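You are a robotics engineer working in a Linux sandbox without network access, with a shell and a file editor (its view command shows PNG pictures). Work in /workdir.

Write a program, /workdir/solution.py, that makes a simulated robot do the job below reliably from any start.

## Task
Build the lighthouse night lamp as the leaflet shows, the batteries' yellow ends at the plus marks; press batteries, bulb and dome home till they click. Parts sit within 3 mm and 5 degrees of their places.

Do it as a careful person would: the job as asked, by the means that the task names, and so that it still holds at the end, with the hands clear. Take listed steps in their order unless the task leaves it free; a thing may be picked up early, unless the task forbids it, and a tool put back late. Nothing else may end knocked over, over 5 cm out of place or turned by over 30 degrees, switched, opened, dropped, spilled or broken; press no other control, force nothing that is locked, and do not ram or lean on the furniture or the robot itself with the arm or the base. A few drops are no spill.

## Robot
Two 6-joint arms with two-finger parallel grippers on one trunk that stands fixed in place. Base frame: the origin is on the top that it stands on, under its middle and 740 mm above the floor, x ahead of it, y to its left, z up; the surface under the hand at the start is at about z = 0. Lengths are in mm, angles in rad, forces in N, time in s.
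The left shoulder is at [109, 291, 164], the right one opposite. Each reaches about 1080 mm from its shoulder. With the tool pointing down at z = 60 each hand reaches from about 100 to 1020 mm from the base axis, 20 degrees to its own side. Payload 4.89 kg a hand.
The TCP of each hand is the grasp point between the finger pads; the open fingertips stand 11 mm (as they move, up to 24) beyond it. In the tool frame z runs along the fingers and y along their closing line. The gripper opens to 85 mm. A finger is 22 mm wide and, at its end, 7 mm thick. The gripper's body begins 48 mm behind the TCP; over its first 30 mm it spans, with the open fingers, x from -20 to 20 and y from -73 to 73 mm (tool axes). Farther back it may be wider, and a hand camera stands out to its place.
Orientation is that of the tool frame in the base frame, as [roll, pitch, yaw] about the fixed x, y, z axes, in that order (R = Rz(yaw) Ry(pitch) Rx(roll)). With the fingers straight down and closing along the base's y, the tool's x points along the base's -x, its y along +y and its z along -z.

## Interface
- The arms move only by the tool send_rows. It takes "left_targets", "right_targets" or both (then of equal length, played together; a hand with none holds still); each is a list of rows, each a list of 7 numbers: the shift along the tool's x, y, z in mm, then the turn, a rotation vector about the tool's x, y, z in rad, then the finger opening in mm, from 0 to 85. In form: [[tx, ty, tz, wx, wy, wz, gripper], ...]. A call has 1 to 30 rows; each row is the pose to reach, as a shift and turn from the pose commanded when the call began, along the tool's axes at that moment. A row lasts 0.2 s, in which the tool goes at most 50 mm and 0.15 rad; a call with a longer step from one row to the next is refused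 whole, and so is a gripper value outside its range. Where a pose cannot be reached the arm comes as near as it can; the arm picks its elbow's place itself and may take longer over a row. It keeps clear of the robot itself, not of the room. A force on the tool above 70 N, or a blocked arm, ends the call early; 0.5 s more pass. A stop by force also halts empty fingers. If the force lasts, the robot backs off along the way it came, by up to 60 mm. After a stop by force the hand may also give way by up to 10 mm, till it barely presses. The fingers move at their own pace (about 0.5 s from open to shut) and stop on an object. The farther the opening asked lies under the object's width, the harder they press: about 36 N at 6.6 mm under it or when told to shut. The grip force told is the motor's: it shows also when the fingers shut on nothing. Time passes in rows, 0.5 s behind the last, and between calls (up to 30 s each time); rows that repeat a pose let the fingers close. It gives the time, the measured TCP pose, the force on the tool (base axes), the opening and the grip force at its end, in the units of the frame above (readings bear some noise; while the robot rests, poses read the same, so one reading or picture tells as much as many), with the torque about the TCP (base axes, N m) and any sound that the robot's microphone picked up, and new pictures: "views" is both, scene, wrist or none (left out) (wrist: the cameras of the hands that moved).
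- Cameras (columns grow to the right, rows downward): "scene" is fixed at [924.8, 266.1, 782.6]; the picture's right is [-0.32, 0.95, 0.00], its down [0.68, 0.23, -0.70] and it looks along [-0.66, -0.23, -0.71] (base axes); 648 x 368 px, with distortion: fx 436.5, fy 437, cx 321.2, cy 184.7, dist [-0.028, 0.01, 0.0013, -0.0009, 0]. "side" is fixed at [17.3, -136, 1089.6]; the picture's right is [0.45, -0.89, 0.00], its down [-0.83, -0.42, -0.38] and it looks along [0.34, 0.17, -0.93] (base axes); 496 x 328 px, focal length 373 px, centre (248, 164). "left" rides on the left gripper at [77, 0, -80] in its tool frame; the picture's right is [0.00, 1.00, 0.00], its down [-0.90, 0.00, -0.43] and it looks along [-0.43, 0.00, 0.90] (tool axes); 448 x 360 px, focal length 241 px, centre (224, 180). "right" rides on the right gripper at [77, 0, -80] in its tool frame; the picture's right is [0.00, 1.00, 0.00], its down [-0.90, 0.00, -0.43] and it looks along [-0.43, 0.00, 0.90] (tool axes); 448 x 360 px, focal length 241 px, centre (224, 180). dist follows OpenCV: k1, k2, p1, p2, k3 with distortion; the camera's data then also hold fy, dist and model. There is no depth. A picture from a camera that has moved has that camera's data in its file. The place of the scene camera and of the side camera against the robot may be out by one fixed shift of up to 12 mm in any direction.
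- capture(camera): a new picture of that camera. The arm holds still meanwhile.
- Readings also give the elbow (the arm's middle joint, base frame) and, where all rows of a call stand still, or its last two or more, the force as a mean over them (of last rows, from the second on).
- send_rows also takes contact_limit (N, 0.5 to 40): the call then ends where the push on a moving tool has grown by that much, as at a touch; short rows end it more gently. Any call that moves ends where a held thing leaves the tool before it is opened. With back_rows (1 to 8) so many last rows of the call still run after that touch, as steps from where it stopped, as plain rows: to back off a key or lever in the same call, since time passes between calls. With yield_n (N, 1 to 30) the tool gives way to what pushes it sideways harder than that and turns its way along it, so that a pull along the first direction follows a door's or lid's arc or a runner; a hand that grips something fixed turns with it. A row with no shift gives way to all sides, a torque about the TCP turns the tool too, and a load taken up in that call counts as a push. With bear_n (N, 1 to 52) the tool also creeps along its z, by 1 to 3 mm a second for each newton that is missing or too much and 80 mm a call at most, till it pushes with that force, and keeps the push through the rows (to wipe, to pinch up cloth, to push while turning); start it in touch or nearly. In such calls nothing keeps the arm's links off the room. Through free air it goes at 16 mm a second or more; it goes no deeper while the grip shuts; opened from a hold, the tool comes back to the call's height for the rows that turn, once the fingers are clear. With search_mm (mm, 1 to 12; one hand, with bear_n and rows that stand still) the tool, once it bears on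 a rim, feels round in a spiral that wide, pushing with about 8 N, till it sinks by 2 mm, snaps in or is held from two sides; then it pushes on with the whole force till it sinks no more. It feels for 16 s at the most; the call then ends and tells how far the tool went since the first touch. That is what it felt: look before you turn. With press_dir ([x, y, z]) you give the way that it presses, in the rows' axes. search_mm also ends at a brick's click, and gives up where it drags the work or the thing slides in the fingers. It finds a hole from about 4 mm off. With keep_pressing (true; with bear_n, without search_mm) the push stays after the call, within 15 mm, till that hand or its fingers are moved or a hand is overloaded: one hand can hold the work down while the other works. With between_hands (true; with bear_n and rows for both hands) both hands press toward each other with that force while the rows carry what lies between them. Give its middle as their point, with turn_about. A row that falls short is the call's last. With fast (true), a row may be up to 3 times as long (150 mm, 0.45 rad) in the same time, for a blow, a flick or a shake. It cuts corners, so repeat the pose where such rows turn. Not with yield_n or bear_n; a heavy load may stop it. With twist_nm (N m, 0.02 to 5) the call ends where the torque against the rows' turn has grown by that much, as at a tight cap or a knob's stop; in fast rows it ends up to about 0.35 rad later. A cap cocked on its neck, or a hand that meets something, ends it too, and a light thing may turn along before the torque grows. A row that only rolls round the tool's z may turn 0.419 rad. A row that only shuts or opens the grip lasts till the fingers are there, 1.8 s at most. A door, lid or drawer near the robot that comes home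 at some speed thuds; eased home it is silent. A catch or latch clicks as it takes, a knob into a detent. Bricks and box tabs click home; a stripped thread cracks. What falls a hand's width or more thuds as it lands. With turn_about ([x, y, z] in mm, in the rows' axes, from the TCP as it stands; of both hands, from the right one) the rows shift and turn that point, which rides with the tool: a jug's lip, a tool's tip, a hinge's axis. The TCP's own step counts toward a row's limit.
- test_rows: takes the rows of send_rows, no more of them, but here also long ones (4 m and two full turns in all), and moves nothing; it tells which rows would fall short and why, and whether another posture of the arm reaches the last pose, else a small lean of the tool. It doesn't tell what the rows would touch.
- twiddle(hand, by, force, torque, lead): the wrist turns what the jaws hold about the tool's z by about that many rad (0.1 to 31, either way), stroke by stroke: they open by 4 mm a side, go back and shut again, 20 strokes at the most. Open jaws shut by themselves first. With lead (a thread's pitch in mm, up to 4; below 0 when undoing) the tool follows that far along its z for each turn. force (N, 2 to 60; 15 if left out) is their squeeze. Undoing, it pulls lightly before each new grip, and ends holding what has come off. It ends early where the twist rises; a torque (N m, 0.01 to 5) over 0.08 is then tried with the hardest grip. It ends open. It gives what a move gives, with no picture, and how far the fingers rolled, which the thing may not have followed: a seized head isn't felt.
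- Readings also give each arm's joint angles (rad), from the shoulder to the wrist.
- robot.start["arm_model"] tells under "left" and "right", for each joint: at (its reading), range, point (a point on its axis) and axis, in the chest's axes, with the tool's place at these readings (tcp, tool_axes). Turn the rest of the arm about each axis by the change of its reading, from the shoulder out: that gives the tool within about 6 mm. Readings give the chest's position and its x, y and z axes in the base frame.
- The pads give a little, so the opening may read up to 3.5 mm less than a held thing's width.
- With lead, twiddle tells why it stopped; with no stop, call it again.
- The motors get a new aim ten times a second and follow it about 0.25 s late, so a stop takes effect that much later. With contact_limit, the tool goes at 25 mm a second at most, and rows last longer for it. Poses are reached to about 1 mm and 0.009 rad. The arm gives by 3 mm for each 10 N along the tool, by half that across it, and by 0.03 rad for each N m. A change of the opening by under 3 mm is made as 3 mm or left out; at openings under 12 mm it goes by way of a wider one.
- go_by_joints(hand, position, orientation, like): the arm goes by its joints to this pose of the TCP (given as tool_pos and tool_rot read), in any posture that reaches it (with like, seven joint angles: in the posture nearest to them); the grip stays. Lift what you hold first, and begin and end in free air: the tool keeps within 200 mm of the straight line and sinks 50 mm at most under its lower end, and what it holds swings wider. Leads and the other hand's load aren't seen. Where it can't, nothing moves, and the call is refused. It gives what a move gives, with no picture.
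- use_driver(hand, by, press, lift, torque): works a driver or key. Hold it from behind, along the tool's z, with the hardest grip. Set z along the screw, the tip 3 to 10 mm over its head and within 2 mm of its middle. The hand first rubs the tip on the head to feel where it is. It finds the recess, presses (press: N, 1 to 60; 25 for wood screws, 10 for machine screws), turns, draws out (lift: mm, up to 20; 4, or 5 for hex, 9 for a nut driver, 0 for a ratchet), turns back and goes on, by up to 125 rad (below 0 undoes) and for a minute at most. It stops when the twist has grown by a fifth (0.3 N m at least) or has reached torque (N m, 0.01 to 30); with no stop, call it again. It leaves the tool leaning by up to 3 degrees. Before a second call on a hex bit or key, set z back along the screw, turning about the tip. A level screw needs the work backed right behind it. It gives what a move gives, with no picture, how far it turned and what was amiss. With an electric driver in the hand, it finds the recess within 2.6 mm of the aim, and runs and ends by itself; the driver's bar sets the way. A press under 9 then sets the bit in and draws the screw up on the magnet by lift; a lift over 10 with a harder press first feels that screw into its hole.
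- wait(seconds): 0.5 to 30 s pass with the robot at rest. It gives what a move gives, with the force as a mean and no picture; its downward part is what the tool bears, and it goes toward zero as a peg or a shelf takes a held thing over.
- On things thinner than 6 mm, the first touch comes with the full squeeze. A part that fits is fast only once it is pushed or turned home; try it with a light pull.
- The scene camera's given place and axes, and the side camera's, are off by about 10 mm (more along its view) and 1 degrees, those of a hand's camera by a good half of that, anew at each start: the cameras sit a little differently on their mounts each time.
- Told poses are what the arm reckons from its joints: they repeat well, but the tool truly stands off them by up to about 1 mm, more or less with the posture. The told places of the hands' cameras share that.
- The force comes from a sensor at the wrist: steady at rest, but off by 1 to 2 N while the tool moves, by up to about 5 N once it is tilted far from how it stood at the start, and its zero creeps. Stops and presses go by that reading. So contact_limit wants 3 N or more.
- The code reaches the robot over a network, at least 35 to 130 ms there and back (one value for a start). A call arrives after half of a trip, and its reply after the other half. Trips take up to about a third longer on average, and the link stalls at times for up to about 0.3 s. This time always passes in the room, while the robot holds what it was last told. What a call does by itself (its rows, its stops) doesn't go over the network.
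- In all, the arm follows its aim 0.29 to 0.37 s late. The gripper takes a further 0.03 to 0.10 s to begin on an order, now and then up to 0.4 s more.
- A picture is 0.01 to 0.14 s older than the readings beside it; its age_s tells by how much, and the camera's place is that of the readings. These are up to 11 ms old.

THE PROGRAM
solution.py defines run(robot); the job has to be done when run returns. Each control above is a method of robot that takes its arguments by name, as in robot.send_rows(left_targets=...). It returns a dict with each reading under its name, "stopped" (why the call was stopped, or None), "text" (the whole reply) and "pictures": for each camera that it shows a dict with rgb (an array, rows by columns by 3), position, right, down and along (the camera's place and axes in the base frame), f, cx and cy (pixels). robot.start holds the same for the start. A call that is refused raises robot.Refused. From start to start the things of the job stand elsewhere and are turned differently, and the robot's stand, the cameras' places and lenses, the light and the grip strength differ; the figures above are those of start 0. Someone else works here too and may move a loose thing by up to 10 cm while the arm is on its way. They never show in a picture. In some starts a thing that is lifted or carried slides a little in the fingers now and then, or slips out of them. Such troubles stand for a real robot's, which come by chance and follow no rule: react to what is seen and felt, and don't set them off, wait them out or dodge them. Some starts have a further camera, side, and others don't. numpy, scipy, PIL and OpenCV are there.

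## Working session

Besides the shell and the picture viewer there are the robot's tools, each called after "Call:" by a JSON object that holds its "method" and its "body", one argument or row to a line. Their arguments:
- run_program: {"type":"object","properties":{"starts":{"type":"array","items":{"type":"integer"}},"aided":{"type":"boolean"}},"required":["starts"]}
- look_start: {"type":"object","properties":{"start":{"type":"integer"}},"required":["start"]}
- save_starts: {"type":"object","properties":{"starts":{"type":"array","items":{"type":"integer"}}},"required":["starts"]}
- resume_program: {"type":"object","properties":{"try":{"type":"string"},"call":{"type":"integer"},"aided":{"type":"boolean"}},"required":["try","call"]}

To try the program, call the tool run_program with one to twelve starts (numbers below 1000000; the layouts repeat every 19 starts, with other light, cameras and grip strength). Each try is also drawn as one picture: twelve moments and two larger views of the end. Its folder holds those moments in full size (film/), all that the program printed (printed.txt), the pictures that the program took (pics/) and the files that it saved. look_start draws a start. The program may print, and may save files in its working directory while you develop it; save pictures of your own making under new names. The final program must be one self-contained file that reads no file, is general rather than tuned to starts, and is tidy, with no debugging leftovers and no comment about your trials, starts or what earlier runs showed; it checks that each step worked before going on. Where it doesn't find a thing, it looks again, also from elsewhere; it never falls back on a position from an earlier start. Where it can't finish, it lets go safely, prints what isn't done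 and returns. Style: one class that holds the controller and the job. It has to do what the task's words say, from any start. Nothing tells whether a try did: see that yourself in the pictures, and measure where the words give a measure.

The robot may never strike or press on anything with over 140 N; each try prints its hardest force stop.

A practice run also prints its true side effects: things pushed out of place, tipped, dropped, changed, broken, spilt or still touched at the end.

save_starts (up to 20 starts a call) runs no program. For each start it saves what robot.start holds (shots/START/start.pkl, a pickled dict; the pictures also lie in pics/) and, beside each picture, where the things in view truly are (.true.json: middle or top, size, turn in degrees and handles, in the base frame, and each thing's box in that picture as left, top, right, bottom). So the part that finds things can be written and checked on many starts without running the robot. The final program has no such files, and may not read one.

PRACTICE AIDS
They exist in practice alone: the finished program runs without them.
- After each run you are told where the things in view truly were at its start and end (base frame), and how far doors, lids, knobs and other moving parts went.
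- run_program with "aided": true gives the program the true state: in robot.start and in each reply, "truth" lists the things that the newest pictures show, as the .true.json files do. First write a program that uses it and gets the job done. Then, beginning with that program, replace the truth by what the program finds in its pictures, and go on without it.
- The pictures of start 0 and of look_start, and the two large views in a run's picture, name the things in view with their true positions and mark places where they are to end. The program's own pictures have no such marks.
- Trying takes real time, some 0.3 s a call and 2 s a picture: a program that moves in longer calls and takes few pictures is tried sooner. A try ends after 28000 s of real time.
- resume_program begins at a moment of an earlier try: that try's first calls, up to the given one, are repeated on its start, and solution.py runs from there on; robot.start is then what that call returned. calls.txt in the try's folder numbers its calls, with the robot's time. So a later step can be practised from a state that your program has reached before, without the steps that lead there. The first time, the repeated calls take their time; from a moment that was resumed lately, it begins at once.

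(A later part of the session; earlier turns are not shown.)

```bash
cd /workdir; sed -n 1,520p solution.py
```

```text
"""Builds the lighthouse night lamp with two arms and their hand cameras.

Lengths are in mm, angles in rad and forces in N. A pose is a 4 x 4 matrix.
"""
import itertools
import re
from functools import lru_cache
from types import SimpleNamespace as Record

import cv2
import numpy as np
from scipy import ndimage
from scipy.spatial import ConvexHull
from scipy.spatial.distance import cdist
from scipy.spatial.transform import Rotation

# ---------------------------------------------------------------------------- poses

X, Y, Z = np.eye(3)
DEG = np.pi / 180


def pose(rotation=np.eye(3), place=(0, 0, 0)):
    result = np.eye(4)
    result[:3, :3], result[:3, 3] = rotation, place
    return result


def shift(x, y, z):
    return pose(place=(x, y, z))


def turn(vector):
    return pose(cv2.Rodrigues(np.array(vector, float))[0])


def inverse(frame):
    return pose(frame[:3, :3].T, -frame[:3, :3].T @ frame[:3, 3])


def carry(frame, points):
    return np.asarray(points, float) @ frame[:3, :3].T + frame[:3, 3]


def unit(vector):
    return vector / (np.linalg.norm(vector, axis=-1, keepdims=True) + 1e-12)


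def angle_between(a, b):
    return float(np.arccos(np.clip(unit(a) @ unit(b), -1, 1)))


def turn_between(a, b):
    """The rotation vector that leads from pose a to pose b, in a's axes."""
    return Rotation.from_matrix(a[:3, :3].T @ b[:3, :3]).as_rotvec()


def swing(a, b):
    """The least turn that brings direction a onto direction b."""
    axis = np.cross(a, b)
    if np.linalg.norm(axis) < 1e-9:
        axis = np.cross(a, X if abs(a[0]) < 0.9 else Y)
    return turn(unit(axis) * angle_between(a, b))


def heading(angle):
    return np.array([np.cos(angle), np.sin(angle), 0.0])


def yaw_of(frame):
    return float(np.arctan2(frame[1, 0] - frame[0, 1], frame[0, 0] + frame[1, 1]))


def wrap(angle, period=2 * np.pi):
    return (angle + period / 2) % period - period / 2


def blend(a, b, share):
    """The pose that lies a share of the way from a to b."""
    return pose((a @ turn(turn_between(a, b) * share))[:3, :3], (a + share * (b - a))[:3, 3])


def glide(a, b, step=4.0):
    """Poses along the straight way from a to b, both included."""
    length = max(np.linalg.norm((b - a)[:3, 3]), 330 * np.linalg.norm(turn_between(a, b)))
    return [blend(a, b, share) for share in np.linspace(0, 1, int(length / step) + 2)]


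# ---------------------------------------------------------------------------- solids


def block(low, high):
    low, high = np.array(low, float), np.array(high, float)
    return Record(frame=pose(place=(low + high) / 2), half=(high - low) / 2, round=False, bore=0.0)


def drum(radius, low, high, x=0.0, y=0.0, bore=-np.inf):
    return Record(frame=shift(x, y, (low + high) / 2), half=np.array([radius, radius, (high - low) / 2]), round=True, bore=bore)


def placed(frame, solids):
    return [Record(frame=frame @ s.frame, half=s.half, round=s.round, bore=s.bore) for s in solids]


def distance_to(solid, points):
    local = np.abs((points - solid.frame[:3, 3]) @ solid.frame[:3, :3])
    if solid.round:
        out = np.hypot(local[..., 0], local[..., 1])
        over = np.stack([np.maximum(out - solid.half[0], solid.bore - out), local[..., 2] - solid.half[2]], -1)
    else:
        over = local - solid.half
    return np.sqrt((np.maximum(over, 0) ** 2).sum(-1)) + np.minimum(over.max(-1), 0)


def top_of(solid):
    return solid.frame[2, 3] + np.abs(solid.frame[2, :3]) @ solid.half


def beads(a, b, count, radius):
    """A string of balls (x, y, z, radius) from a to b."""
    return np.column_stack([np.linspace(a, b, count), np.full(count, float(radius))])


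def skin(solids, spacing=7.0):
    """Points spread over the solids' surfaces, as balls without a radius."""
    found = []
    for solid in solids:
        axes = [np.linspace(-h, h, int(2 * h / spacing) + 2) for h in solid.half]
        if solid.round:
            around = np.linspace(0, 2 * np.pi, int(7 * solid.half[0] / spacing) + 6, endpoint=False)
            local = np.array([solid.half[0] * heading(a) + z * Z for a in around for z in axes[2]])
        else:
            local = np.array(list(itertools.product(*axes)))
            local = local[np.isclose(np.abs(local), solid.half).sum(1) >= 2]
        found.append(carry(solid.frame, local))
    points = np.vstack(found)
    return np.column_stack([points, np.zeros(len(points))])


# ---------------------------------------------------------------------------- the robot

SIDES = ("left", "right")
OTHER = {"left": "right", "right": "left"}
MIRROR = {"left": np.array([1.0, -1.0, 1.0]), "right": np.ones(3)}
SHOULDER = np.array([60.0, -420.0, 164.0])
UPPER_ARM, FOREARM, WRIST, OFFSET, TOOL = 425.0, 392.0, 100.0, 134.0, 242.0
JOINT_LOW = np.array([-2.8, -1.55, 0.22, -1.05, 0.4, -2.92])
JOINT_HIGH = np.array([2.8, 1.85, 2.75, 4.65, 2.74, 2.92])
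PARKED = np.array([1.35, -0.3, 1.1, 0.8, np.pi / 2, 0.8])
OPEN = 85.0
PAD_HALF_WIDTH = 11.0

# Each link is a string of balls between two stations of the arm: (from, to, count, radius).
LINKS = ((0, 1, 5, 61), (2, 3, 12, 52), (4, 5, 5, 60), (5, 6, 13, 44), (7, 8, 6, 43), (9, 10, 5, 43), (11, 12, 5, 42))
LINK_OF = np.repeat(np.arange(len(LINKS)), [link[2] for link in LINKS])
ARM_RADII = np.array([float(LINKS[k][3]) for k in LINK_OF])
MAST = np.vstack([beads((0, 0, 10), (0, 0, 50), 3, 54), beads((-95, 0, 95), (62, 0, 95), 9, 30),
                  beads((0, 0, 100), (-175, 0, 790), 30, 27), beads((-170, 0, 830), (-90, 0, 830), 3, 80)])
COLUMN = {side: placed(pose(place=SHOULDER * MIRROR[side] * [1, 1, 0]), [drum(76, 0, 80), drum(60, 80, 228)])
          for side in SIDES}


def arm_at(side, joints):
    """The tool's poses and the centres of the arm's balls, for rows of six joint angles."""
    pan, lift, elbow, wrist, lean, roll = np.atleast_2d(joints).T[..., None]
    ahead, aside = np.cos(pan) * X + np.sin(pan) * Y, np.cos(pan) * Y - np.sin(pan) * X

    def tipped(angle):
        return ahead * np.sin(angle) + Z * np.cos(angle)

    pitch = lift + elbow - wrist
    forward = tipped(pitch + np.pi / 2)
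    knee = SHOULDER + UPPER_ARM * tipped(lift)
    end = knee + FOREARM * tipped(lift + elbow)
    centre = end + OFFSET * aside + WRIST * forward
    along = aside * np.cos(lean) - tipped(pitch) * np.sin(lean)
    across = -forward * np.cos(roll) - np.cross(along, forward) * np.sin(roll)
    stations = [SHOULDER + 30 * aside, SHOULDER + 150 * aside, SHOULDER + 138 * aside, knee + 138 * aside,
                knee + 150 * aside, knee + 7 * aside, end + 7 * aside, end - 10 * aside, end + OFFSET * aside,
                end + OFFSET * aside - 20 * forward, centre, centre - 20 * along, centre + 105 * along]
    balls = np.concatenate([np.linspace(stations[a], stations[b], n, axis=1) for a, b, n, _ in LINKS], 1)
    flip = MIRROR[side]
    tools = np.tile(np.eye(4), (len(pan), 1, 1))
    tools[:, :3] = np.stack([across * flip, np.cross(along * flip, across * flip), along * flip,
                             (centre + TOOL * along) * flip], -1)
    return tools, balls * flip


def joints_for(side, tool):
    """The joint angles that reach a pose with the elbow up, or None."""
    across, _, along, place = tool[:3].T * MIRROR[side]
    centre = place - TOOL * along - SHOULDER
    spread = np.hypot(centre[0], centre[1])
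    if spread < OFFSET + 35:
        return None
    pan = np.arctan2(centre[1], centre[0]) - np.arcsin(OFFSET / spread)
    ahead, aside = heading(pan), heading(pan + np.pi / 2)
    pitch = np.arctan2(-along @ ahead, -along[2])
    forward = ahead * np.cos(pitch) - Z * np.sin(pitch)
    end = centre - WRIST * forward
    bend = ((end @ ahead) ** 2 + end[2] ** 2 - UPPER_ARM ** 2 - FOREARM ** 2) / (2 * UPPER_ARM * FOREARM)
    if abs(bend) >= 1:
        return None
    elbow = np.arccos(bend)
    lift = np.arctan2(end @ ahead, end[2]) - np.arctan2(FOREARM * np.sin(elbow), UPPER_ARM + FOREARM * bend)
    roll = np.arctan2(across @ np.cross(forward, along), -across @ forward)
    joints = np.array([pan, lift, elbow, lift + elbow - pitch, np.arccos(np.clip(along @ aside, -1, 1)), roll])
    return joints if np.all(joints >= JOINT_LOW) and np.all(joints <= JOINT_HIGH) else None


def fingertip(opening):
    """How far the fingertips stand beyond the TCP; they advance as they shut."""
    return 11 + 0.925 * (np.sqrt(57.15 ** 2 - (opening / 2 - 4.9) ** 2) - 43.04)


@lru_cache(maxsize=64)
def hand_balls(opening):
    """The gripper with its camera as balls in the tool frame."""
    tip, y = fingertip(opening), opening / 2
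    joint = (0, 56 + opening / 9, -59 - 0.31 * opening)
    finger = [beads((-9, y + d, tip - 2), (9, y + d, tip - 2), 4, 2) for d in (2, 5)]
    finger += [beads((x, y + 6, tip - 11), (x, y + 6, tip - 35), 4, 6) for x in (-6, 0, 6)]
    finger += [beads((x, y + 9, tip - 45), (x, 13, -75), 5, 8) for x in (-11, 11)]
    finger += [beads((x, y + 17, tip - 46), (x, y + 25, tip - 49), 2, 9) for x in (-5, 5)]
    finger = np.vstack(finger + [beads((0, y + 25, tip - 58), joint, 4, 11)])
    body = [beads((0, -20, -68), (0, 20, -68), 3, 20), beads((0, -26, -90), (0, 26, -90), 2, 22),
            beads((0, 0, -122), (0, 0, -140), 2, 42), beads((-45, -12, -96), (-45, 12, -96), 2, 21),
            beads((79, -8, -97), (79, 8, -97), 2, 21), beads((45, 0, -115), (60, 0, -108), 2, 12)]
    return np.vstack([finger, finger * [1, -1, 1, 1]] + body)


def guard_balls(opening):
    """The balls round its hand that the robot keeps off its own body."""
    knuckle, tip = 33.5 + 0.3 * opening, opening / 2 + 1.5
    return np.array([(0, knuckle, -62, 42), (0, -knuckle, -62, 42), (0, tip, 0, 35), (0, -tip, 0, 35),
                     (70, 0, -105, 48), (-24, 0, -102, 54)])


def clearance(side, joints, opening, scene, load=np.zeros((0, 4))):
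    """For rows of joint angles: the gap to the things, and the room beyond what the robot keeps from itself."""
    tools, arm = arm_at(side, joints)
    guard, balls = guard_balls(opening), np.vstack([hand_balls(opening), load])
    hand = np.vstack([guard, balls])
    points = np.concatenate([arm, hand[:, :3] @ tools[:, :3, :3].transpose(0, 2, 1) + tools[:, None, :3, 3]], 1)
    radii = np.concatenate([ARM_RADII, hand[:, 3]])
    link = np.concatenate([LINK_OF, np.full(len(guard), len(LINKS)), np.full(len(balls), len(LINKS) + 1)])
    real, outline = link != len(LINKS), link <= len(LINKS)
    kept = radii + np.where(link < len(LINKS), 22, 0)
    # The flat caps of the joints stand out beyond their balls.
    bulk = radii + np.where(link < len(LINKS) - 1, 22, 0)

    def to_solid(solid, chosen, sizes):
        return (distance_to(solid, points[:, chosen]) - sizes[chosen]).min(1)

    def to_balls(others, chosen, sizes):
        gaps = (cdist(points[:, chosen].reshape(-1, 3), others[:, :3]) - others[:, 3]).min(1)
        return (gaps.reshape(len(points), -1) - sizes[chosen]).min(1)

    things = [(points[:, real, 2] - radii[real]).min(1), to_balls(np.vstack([MAST, scene.arm]), real, radii) - 4]
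    things += [to_solid(solid, real & (link >= 3), radii) for solid in COLUMN["left"] + COLUMN["right"]]
    reach = cdist(points.reshape(-1, 3), [s.frame[:3, 3] for s in scene.solids]) - np.tile(bulk, len(points))[:, None]
    things += [to_solid(solid, real, bulk) for solid, nearest in zip(scene.solids, reach.min(0))
               if nearest - np.linalg.norm(solid.half) < 25]
    own = [to_solid(solid, outline & (link >= 3), kept) for solid in COLUMN["left"] + COLUMN["right"]]
    own += [to_balls(MAST, link <= 4, kept) - 3, to_balls(scene.arm, outline, kept)]
    for inner, outer in ((link <= 1, outline & (link >= 5)), (link == 3, link == len(LINKS))):
        apart = np.linalg.norm(points[:, inner, None] - points[:, None, outer], axis=-1)
        own.append((apart - radii[inner, None] - kept[outer]).min((1, 2)))
    return np.column_stack([np.min(things, 0), np.min(own, 0)])


def between(a, b, step=0.02):
    """Joint angles along the straight way from a to b, both included."""
    weight = np.array([1, 1, 1, 0.5, 0.5, 0.25])
    return np.linspace(a, b, int(np.abs((b - a) * weight).max() / step) + 2)


def grow_path(start, goal, passable):
    """A way between two postures by random trees from both ends, or None."""
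    rng = np.random.default_rng(len(start))
    low = np.maximum(np.minimum(start, goal) - 0.7, JOINT_LOW)
    high = np.minimum(np.maximum(start, goal) + 0.7, JOINT_HIGH)
    trees = [[[start]], [[goal]]]
    for count in range(400):
        aim = rng.uniform(low, high)
        growing, waiting = trees[count % 2], trees[1 - count % 2]
        branch = min(growing, key=lambda b: np.linalg.norm(b[-1] - aim))
        node = branch[-1] + unit(aim - branch[-1]) * rng.uniform(0.1, 0.6)
        if not passable(branch[-1], node):
            continue
        growing.append(branch + [node])
        facing = min(waiting, key=lambda b: np.linalg.norm(b[-1] - node))
        if passable(node, facing[-1]):
            path = growing[-1] + facing[::-1]
            path = path[::-1] if count % 2 else path
            short = [0]
            while short[-1] < len(path) - 1:
                k = short[-1]
                short.append(next(j for j in range(len(path) - 1, k, -1) if j == k + 1 or passable(path[k], path[j])))
            return [path[k] for k in short]
    return None


def viewpoint(target, distance, azimuth, elevation):
    """The pose of a camera that looks at a point, with the fingers on the far side."""
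    along = -np.cos(elevation) * heading(azimuth) - np.sin(elevation) * Z
    right = heading(azimuth - np.pi / 2)
    return pose(np.column_stack([right, np.cross(along, right), along]), target - distance * along)


# ---------------------------------------------------------------------------- what things look like


def piece(colour, points, clear=False, hollow=False, faint=False):
    """A convex piece. A clear one hides nothing; a hollow one has its colour round it; a faint one counts less."""
    hull = ConvexHull(np.array(points, float))
    planes = hull.equations[np.unique(np.round(hull.equations, 3), axis=0, return_index=True)[1]]
    return Record(colour=colour, points=hull.points[hull.vertices], planes=planes, clear=clear, hollow=hollow, faint=faint)


def lathe(colour, profile, at=(0, 0), **traits):
    """A piece turned about z from a profile of (radius, height)."""
    count = 32 if max(r for r, _ in profile) > 10 else 16
    rim = np.array([heading(2 * np.pi * k / count) for k in range(count)]) * (1 + 3.3 / count ** 2)
    return piece(colour, np.vstack([rim * r + (*at, z) for r, z in profile]), **traits)


def disc(colour, radius, z, at=(0, 0), **traits):
    return lathe(colour, [(radius, z - 0.1), (radius, z + 0.1)], at, **traits)


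def slab(colour, xs, ys, zs, frame=np.eye(4), **traits):
    return piece(colour, carry(frame, list(itertools.product(xs, ys, zs))), **traits)


def shape_of(pieces):
    points, opaque = np.vstack([p.points for p in pieces]), [k for k, p in enumerate(pieces) if not p.clear]
    ends, middle = np.cumsum([len(p.points) for p in pieces]), (points.min(0) + points.max(0)) / 2
    return Record(points=points, spans=list(zip([0, *ends[:-1]], ends)), middle=middle,
                  radius=np.linalg.norm(points - middle, axis=1).max(), opaque=np.array(opaque, int),
                  planes=np.vstack([np.zeros((0, 4))] + [pieces[k].planes for k in opaque]).astype(np.float32),
                  firsts=np.cumsum([0] + [len(pieces[k].planes) for k in opaque[:-1]]),
                  colours=np.array([p.colour for p in pieces]), hollow=np.array([p.hollow for p in pieces]),
                  faint=np.array([p.faint for p in pieces]))


# ---------------------------------------------------------------------------- the kit
# A part's frame lies in the middle of its underside. The base's frame has the trees at -y and the plus marks at +x.

HOUSE_AT, TOWER_AT, PEGS = (40.0, 16.0), (-64.0, 14.0), ((-22.0, -52.2), (91.0, -52.2))
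BOARD_TOP, ISLAND_TOP = 9.0, 20.0
SHORE = ((-54.3, 71.9), (74.9, 69.1), (108.6, 28.9), (111.9, -47.8), (87.9, -71.1), (-18.0, -73.7), (-78.9, -56.3),
         (-106.1, -18.4), (-100.3, 48.2))
HOLDER_AT, HOLDER_SEAT = (-345.0, -100.0), 2.8


def island():
    """The base with its battery holder, as pieces, the plate and the rock first, and as solids."""
    middle = shift(*HOUSE_AT, 0)
    shore = [(x, y, ISLAND_TOP) for x, y in SHORE]
    pieces = [slab("blue", (-125, 125), (-85, 85), (0, 6.4)),
              piece("grey", shore + [(1.068 * x, 1.062 * y, 6.4) for x, y in SHORE]),
              piece("grey", shore + [(x, y, z + 0.1) for x, y, z in shore], clear=True),
              lathe("grey", [(24.1, 20), (24.1, 24.2)], TOWER_AT), disc("grey", 23.5, 25.7, TOWER_AT),
              disc("yellow", 4.6, 25.8, TOWER_AT)]
    solids = [block((-125, -85, 0), (125, 85, 6.4)), block((-112, -76, 0), (117, 76, 20)), drum(24.2, 20, 26, *TOWER_AT)]
    for peg in PEGS:
        pieces += [lathe("grey", [(2.6, 20), (2.6, 27.6)], peg), disc("grey", 2.6, 27.6, peg)]
        solids.append(drum(2.6, 20, 28, *peg))
    for s, t in itertools.product((1, -1), repeat=2):
        pieces.append(slab("white", (30.2 * s, 43.6 * s), (34.9 * t, 39.1 * t), (19.9, 20.1), middle))
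        walls = [((15.4 * s, 20.8 * s), (15.5 * t + 8 * u, 15.5 * t + 10.2 * u), (20, 30.8)) for u in (1, -1)]
        walls.append(((29.8 * s, 33.3 * s), (19.2 * t, 26.3 * t), (20, 25.4)))
        if s > 0:
            pieces.append(slab("white", (34.8, 39), (30.3 * t, 43.7 * t), (19.9, 20.1), middle))
        if t > 0:
            walls.append(((25.8 * s, 28.9 * s), (-22.7, 22.7), (20, 32.8)))
        pieces += [slab("black", *wall, middle) for wall in walls]
        solids += placed(middle, [block(np.min(wall, 1), np.max(wall, 1)) for wall in walls])
    return pieces, solids


def kind_of(name, pieces, solids, places, grips, tips, folds=0, depth=6.0, catch=0.0, centre=None, usual=(0,), leans=()):
    """A kind of part.

    places: where it belongs on the base. grips: (height, width, closing line or None for any).
    tips: the turns, in degrees, that lay it into its other poses of rest. folds: how often it
    looks the same in a turn (0 if always). depth: how far it sinks into its seat.
    catch: how much of that it has to be pressed, till it clicks. usual: the rests in which it is laid out.
    leans: the turns, in degrees, from which it falls back upright.
    """

    def grounded(tip):
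        frame = turn(np.array(tip) * DEG) @ shift(*-centre)
        return shift(0, 0, -carry(frame, shape.points)[:, 2].min()) @ frame

    shape = shape_of(pieces)
    centre = shape.middle if centre is None else centre * Z
    marks = {p.colour: shape_of([p]).middle for p in pieces[1::-1] if p.colour not in ("grey", "brown")}
    return Record(name=name, shape=shape, colour=pieces[0].colour, marks=marks, solids=solids, places=places, grips=grips, folds=folds,
                  rests=[grounded(tip) for tip in [0 * Z, *tips]], leans=[grounded(lean) for lean in leans], depth=depth,
                  catch=catch, centre=centre, usual=usual, skin=skin(solids, 5.0), size=np.ptp(shape.points, axis=0))


def ring(name, colour, radius, level):
    pieces = [lathe(colour, [(radius, 0), (radius - 2, 29.8)]), disc(colour, radius - 2, 29.8),
              lathe(colour, [(radius - 6.2, 29.8), (radius - 6.2, 34.8), (radius - 7.6, 36)]),
              disc(colour, radius - 7.6, 36), disc("yellow", 4.9, 36.1)]
    if colour == "white":
        pieces += [slab("black", (-2.2, 2.2), (radius - 1.7, radius - 0.7), (12.4, 20), turn(Z * k * np.pi / 2))
                   for k in range(4)]
    return kind_of(name, pieces, [drum(radius, 0, 15), drum(radius - 1, 15, 30), drum(radius - 6, 30, 36)],
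                   [shift(*TOWER_AT, ISLAND_TOP + 30 * level)], [(15, 2 * radius - 1, None)], [94 * Y, 180 * Y],
                   4 * (colour == "white"))


def kit():
    """The kinds of parts in the leaflet's order."""
    house = [slab("white", (-37, 37), (-30, 30), (0, 39.9)),
             slab("white", (-33.6, 33.6), (-26.6, 26.6), (39.8, 39.9), clear=True, hollow=True)]
    for side in (np.eye(4), turn(Z * np.pi)):
        house += [slab("blue", (-6.1, 6.1), (30, 30.4), (0.1, 25.3), side),
                  slab("black", (37, 37.4), (-6.6, 6.6), (16, 27.2), side)]
        house += [slab("black", (14.3 * s, 27.5 * s), (30, 30.4), (16, 27.2), side) for s in (1, -1)]
    gable = ((-32.6, 6.3), (32.6, 6.3), (-32.6, 7.3), (32.6, 7.3), (0, 27))
    roof = [piece("red", [(x, y, z) for x in (-40, 40) for y, z in gable]), slab("grey", (-8, 8), (-7, 7), (15, 45.8)),
            slab("black", (-3.8, 3.8), (-3.8, 3.8), (45.8, 46)), slab("red", (-33, 33), (-26, 26), (0, 6.3), faint=True)]
    slopes = [block((-40, -half, 0), (40, half, top)) for half, top in ((32.6, 12), (24, 17), (16, 22), (8, 27))]
    crown = [(8.6, 11.1), (10.7, 15), (11.2, 21), (11.7, 28), (11.1, 36), (9.0, 44), (5.4, 50), (2.3, 55.6)]
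    gallery = [lathe("black", [(27.6, 8.5), (27.6, 12)]), lathe("black", [(20.8, 0), (21, 8.5)]),
               lathe("black", [(27.9, 19.6), (27.9, 20.8)], clear=True), disc("black", 25, 19.8, clear=True, hollow=True),
               lathe("black", [(13.2, 12), (13.2, 15.6)]), disc("black", 13.2, 16.6), disc("black", 4.6, 16.7)]
    tube = [lathe("glass", [(16.5, 0), (16.5, 31.8)], clear=True), disc("glass", 16.5, 31.8, clear=True, faint=True)]
    tube += [disc("glass", 13.4, z, clear=True, hollow=True, faint=True) for z in (0.1, 31.8)]
    dome = [lathe("red", [(19.2, 4.6), (19.5, 9), (19, 13), (17, 17), (12.3, 21), (4, 24.5)]),
            lathe("red", [(12.6, 0), (12.6, 4.6)]), lathe("red", [(1.7, 22), (1.7, 31.2)])]
    bulb = [lathe("yellow", [(6.95, 5.2), (6.95, 17.8), (6.2, 20.7), (4.9, 22.7), (2.9, 24.4)]),
            lathe("grey", [(3.6, 0), (4, 1.2), (4, 5.2)])]
    cell = [lathe("blue", [(6.8, 0.5), (6.8, 32.9)]), lathe("yellow", [(7.1, 32.9), (7.1, 48.4)])]
    cradles = [shift(HOUSE_AT[0] - 25, HOUSE_AT[1] + y, 31) @ turn(Y * np.pi / 2) for y in (15.5, -15.5)]
    top = ISLAND_TOP + 120
    return [
        kind_of("battery", cell, [drum(7, 0, 50)], cradles,
                [(25, 14, None), (25, 50, Z), (14, 14, None), (36, 14, None), (6, 14, None), (44, 14, None)],
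                [90 * Y, 180 * Y], depth=8.8, catch=4.8, centre=25, usual=[1]),
        kind_of("house", house, [block((-37, -30, 0), (37, 30, 40))], [shift(*HOUSE_AT, ISLAND_TOP)],
                [(24, 60, Y), (24, 74, X)], [90 * X, 90 * Y, 180 * Y], 2, 5.5),
        kind_of("roof", roof, slopes + [block((-8, -7, 20), (8, 7, 46))], [shift(*HOUSE_AT, ISLAND_TOP + 34)],
                [(39, 14, Y), (39, 16, X), (13, 80, X)], [90 * Y, 124 * X], 2, centre=13, leans=[34 * X]),
        kind_of("tree", [lathe("green", crown), lathe("brown", [(6.6, 0), (6.6, 11.1)])],
                [drum(6.6, 0, 11), drum(11.7, 11, 44), drum(8, 44, 56)], [shift(*peg, ISLAND_TOP) for peg in PEGS],
                [(29, 23.5, None), (28, 56, Z)], [90 * Y], depth=8.0, usual=[0, 1]),
        ring("widest ring", "red", 29, 0), ring("second widest ring", "white", 27, 1),
        ring("second narrowest ring", "red", 25, 2), ring("narrowest ring", "white", 23, 3),
        kind_of("gallery", gallery, [drum(21, 0, 8.5), drum(27.6, 8.5, 12), drum(13.2, 12, 16.6), drum(28, 12, 21, bore=25)],
                [shift(*TOWER_AT, top)], [(13, 55.5, None)], [90 * Y, 180 * Y], centre=9),
        kind_of("bulb", bulb, [drum(4, 0, 5), drum(7, 5, 25)], [shift(*TOWER_AT, top + 12.4)],
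                [(14, 14, None), (16.5, 14, None), (19, 14, None), (11, 14, None), (12.4, 25, Z)],
                [90 * Y], depth=4.6, catch=2.2, centre=13.5, usual=[0, 1]),
        kind_of("tube", tube, [drum(16.5, 0, 32)], [shift(*TOWER_AT, top + 12)],
                [(19, 33, None), (23, 33, None), (10, 33, None)], [90 * Y, 180 * Y], depth=4.6, usual=[0, 1]),
        kind_of("dome", dome, [drum(12.6, 0, 5), drum(19.5, 5, 18), drum(13, 18, 25), drum(2, 25, 32)],
                [shift(*TOWER_AT, top + 39.2)], [(10, 39, None)], [137 * Y], depth=4.8, catch=1.5, centre=12,
                leans=[32 * Y, 47 * Y])]


BASE_PIECES, BASE_SOLIDS = island()
BASE_SHAPE = shape_of(BASE_PIECES)
KIT = kit()
BOARD_SOLIDS = [block((-390, -140, -BOARD_TOP), (390, 140, 0)), block((-132, -92, 0), (132, 92, 7)),
                drum(9, 0, 8, *HOLDER_AT), drum(3, 0, 8, -235, -100), drum(3, 0, 8, -170, -100)]
BOARD_SOLIDS += [block((x - 2.5, y - 10.5, 0), (x + 2.5, y + 10.5, 15)) for x in (177, 213) for y in (-57, -105)]
# Past the table's right edge stands a wall with a fire extinguisher.
ROOM_SOLIDS = [block((600, 225, -700), (1600, 600, 1500)), block((610, 50, -700), (1000, 260, 130))]
HOLDER_SHAPE = shape_of([lathe("grey", [(9, 0), (9, 8)]), disc("grey", 9, 8), disc("black", 4.3, 8.1)])
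LEAFLET_SOLIDS = [block((-4, -214, -30), (150, 214, 300))]
BOARD_SHAPE = shape_of([slab("grey", (x, x + 65), (y, y + 70), (-1, 0))
                        for x in range(-390, 390, 65) for y in range(-140, 140, 70)])
TOPS = [BOARD_SHAPE, shape_of(BASE_PIECES[:1]), shape_of(BASE_PIECES[1:2])]
LEAFLET_SHAPE = shape_of([slab("white", (0, 2), (y, y + 70), (z, z + 74.25))
                          for y in range(-210, 210, 70) for z in np.arange(4) * 74.25])
FOOTINGS = {"roof": "house", "second widest ring": "widest ring", "second narrowest ring": "second widest ring",
            "narrowest ring": "second narrowest ring", "gallery": "narrowest ring", "bulb": "gallery", "tube": "gallery",
            "dome": "gallery"}


# ---------------------------------------------------------------------------- seeing


def likeness(colour, rgb):
    """How much pixels look like a colour: above 0 they pass for it, and 1 is a clear step."""
    red, green, blue = np.moveaxis(rgb, -1, 0) + 6
    total = red + green + blue
    if colour == "red":
        return ((red - green - 1.2 * np.maximum(green - blue, 0)) / total - 0.05) / 0.06
    if colour == "green":
        return ((green - np.maximum(red, blue)) / total - 0.01) / 0.04
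    if colour == "yellow":
        return ((green - blue - 0.7 * np.maximum(red - green, 0)) / total - 0.085) / 0.05
    if colour == "blue":
        return ((blue - red) / total - 0.11) / 0.05
    if colour == "brown":
        return (red - blue) / total / 0.04
    tint = np.abs(red - blue) / total
    if colour == "white":
        return (np.log(blue / 70) - 2.5 * tint) / 0.15
    if colour == "glass":
        return (np.log(blue / 55) - 3.5 * np.abs(red - 0.9 * blue) / total) / 0.12
    if colour == "black":
        return (np.log(190 / np.maximum(red, blue)) - 1.5 * tint) / 0.15
    return (0.085 - tint) / 0.04


def ramp(values):
    return np.clip(0.5 + 0.5 * values, 0, 1)


def project(view, points):
    """The pixels of points given in the camera's frame."""
    return points[:, :2] / np.maximum(points[:, 2:], 1) * view.focal + view.middle
```

```bash
cd /workdir; awk '{print length}' solution.py | sort -n | tail -5; grep -n "#" solution.py | head -80
```

```text
128
128
130
130
135
17:# ---------------------------------------------------------------------------- poses
89:# ---------------------------------------------------------------------------- solids
140:# ---------------------------------------------------------------------------- the robot
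153:# Each link is a string of balls between two stations of the arm: (from, to, count, radius).
249:    # The flat caps of the joints stand out beyond their balls.
311:# ---------------------------------------------------------------------------- what things look like
347:# ---------------------------------------------------------------------------- the kit
348:# A part's frame lies in the middle of its underside. The base's frame has the trees at -y and the plus marks at +x.
473:# Past the table's right edge stands a wall with a fire extinguisher.
487:# ---------------------------------------------------------------------------- seeing
702:# ---------------------------------------------------------------------------- finding things
916:    # The pictures tell little about how a small round part leans.
1023:# ---------------------------------------------------------------------------- ways to hold things
1060:                    # A leaning finger reaches lowest with one corner of its pad.
1074:# ---------------------------------------------------------------------------- the job
1079:# Where a part is tried round its seat: toward the camera, in which way the pictures tell least, and along the closing line.
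1102:    # ------------------------------------------------------------------------ what is where
1127:    # ------------------------------------------------------------------------ looking
1256:            # A small part needs a third view; and after a failure, other views may show what these have missed.
1280:    # ------------------------------------------------------------------------ moving
1478:    # ------------------------------------------------------------------------ planning
1565:        # A part that lies too far over to be righted in one turn is let go leaning, and falls upright.
1570:            # The bulb stands only in its holder, and may be let go a little above its seat there.
1585:    # ------------------------------------------------------------------------ handling
1704:    # ------------------------------------------------------------------------ building
1752:                # Under load the arm strays sideways, which would drag the work along.
1796:        # A ring's turn shows only in its small windows, which a fit has to start close to.
1827:            # The seats have some play, which is used to keep the tower over its foot.
1928:            except Exception as trouble:  # whatever it is, the hands are still to be freed and taken away
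```

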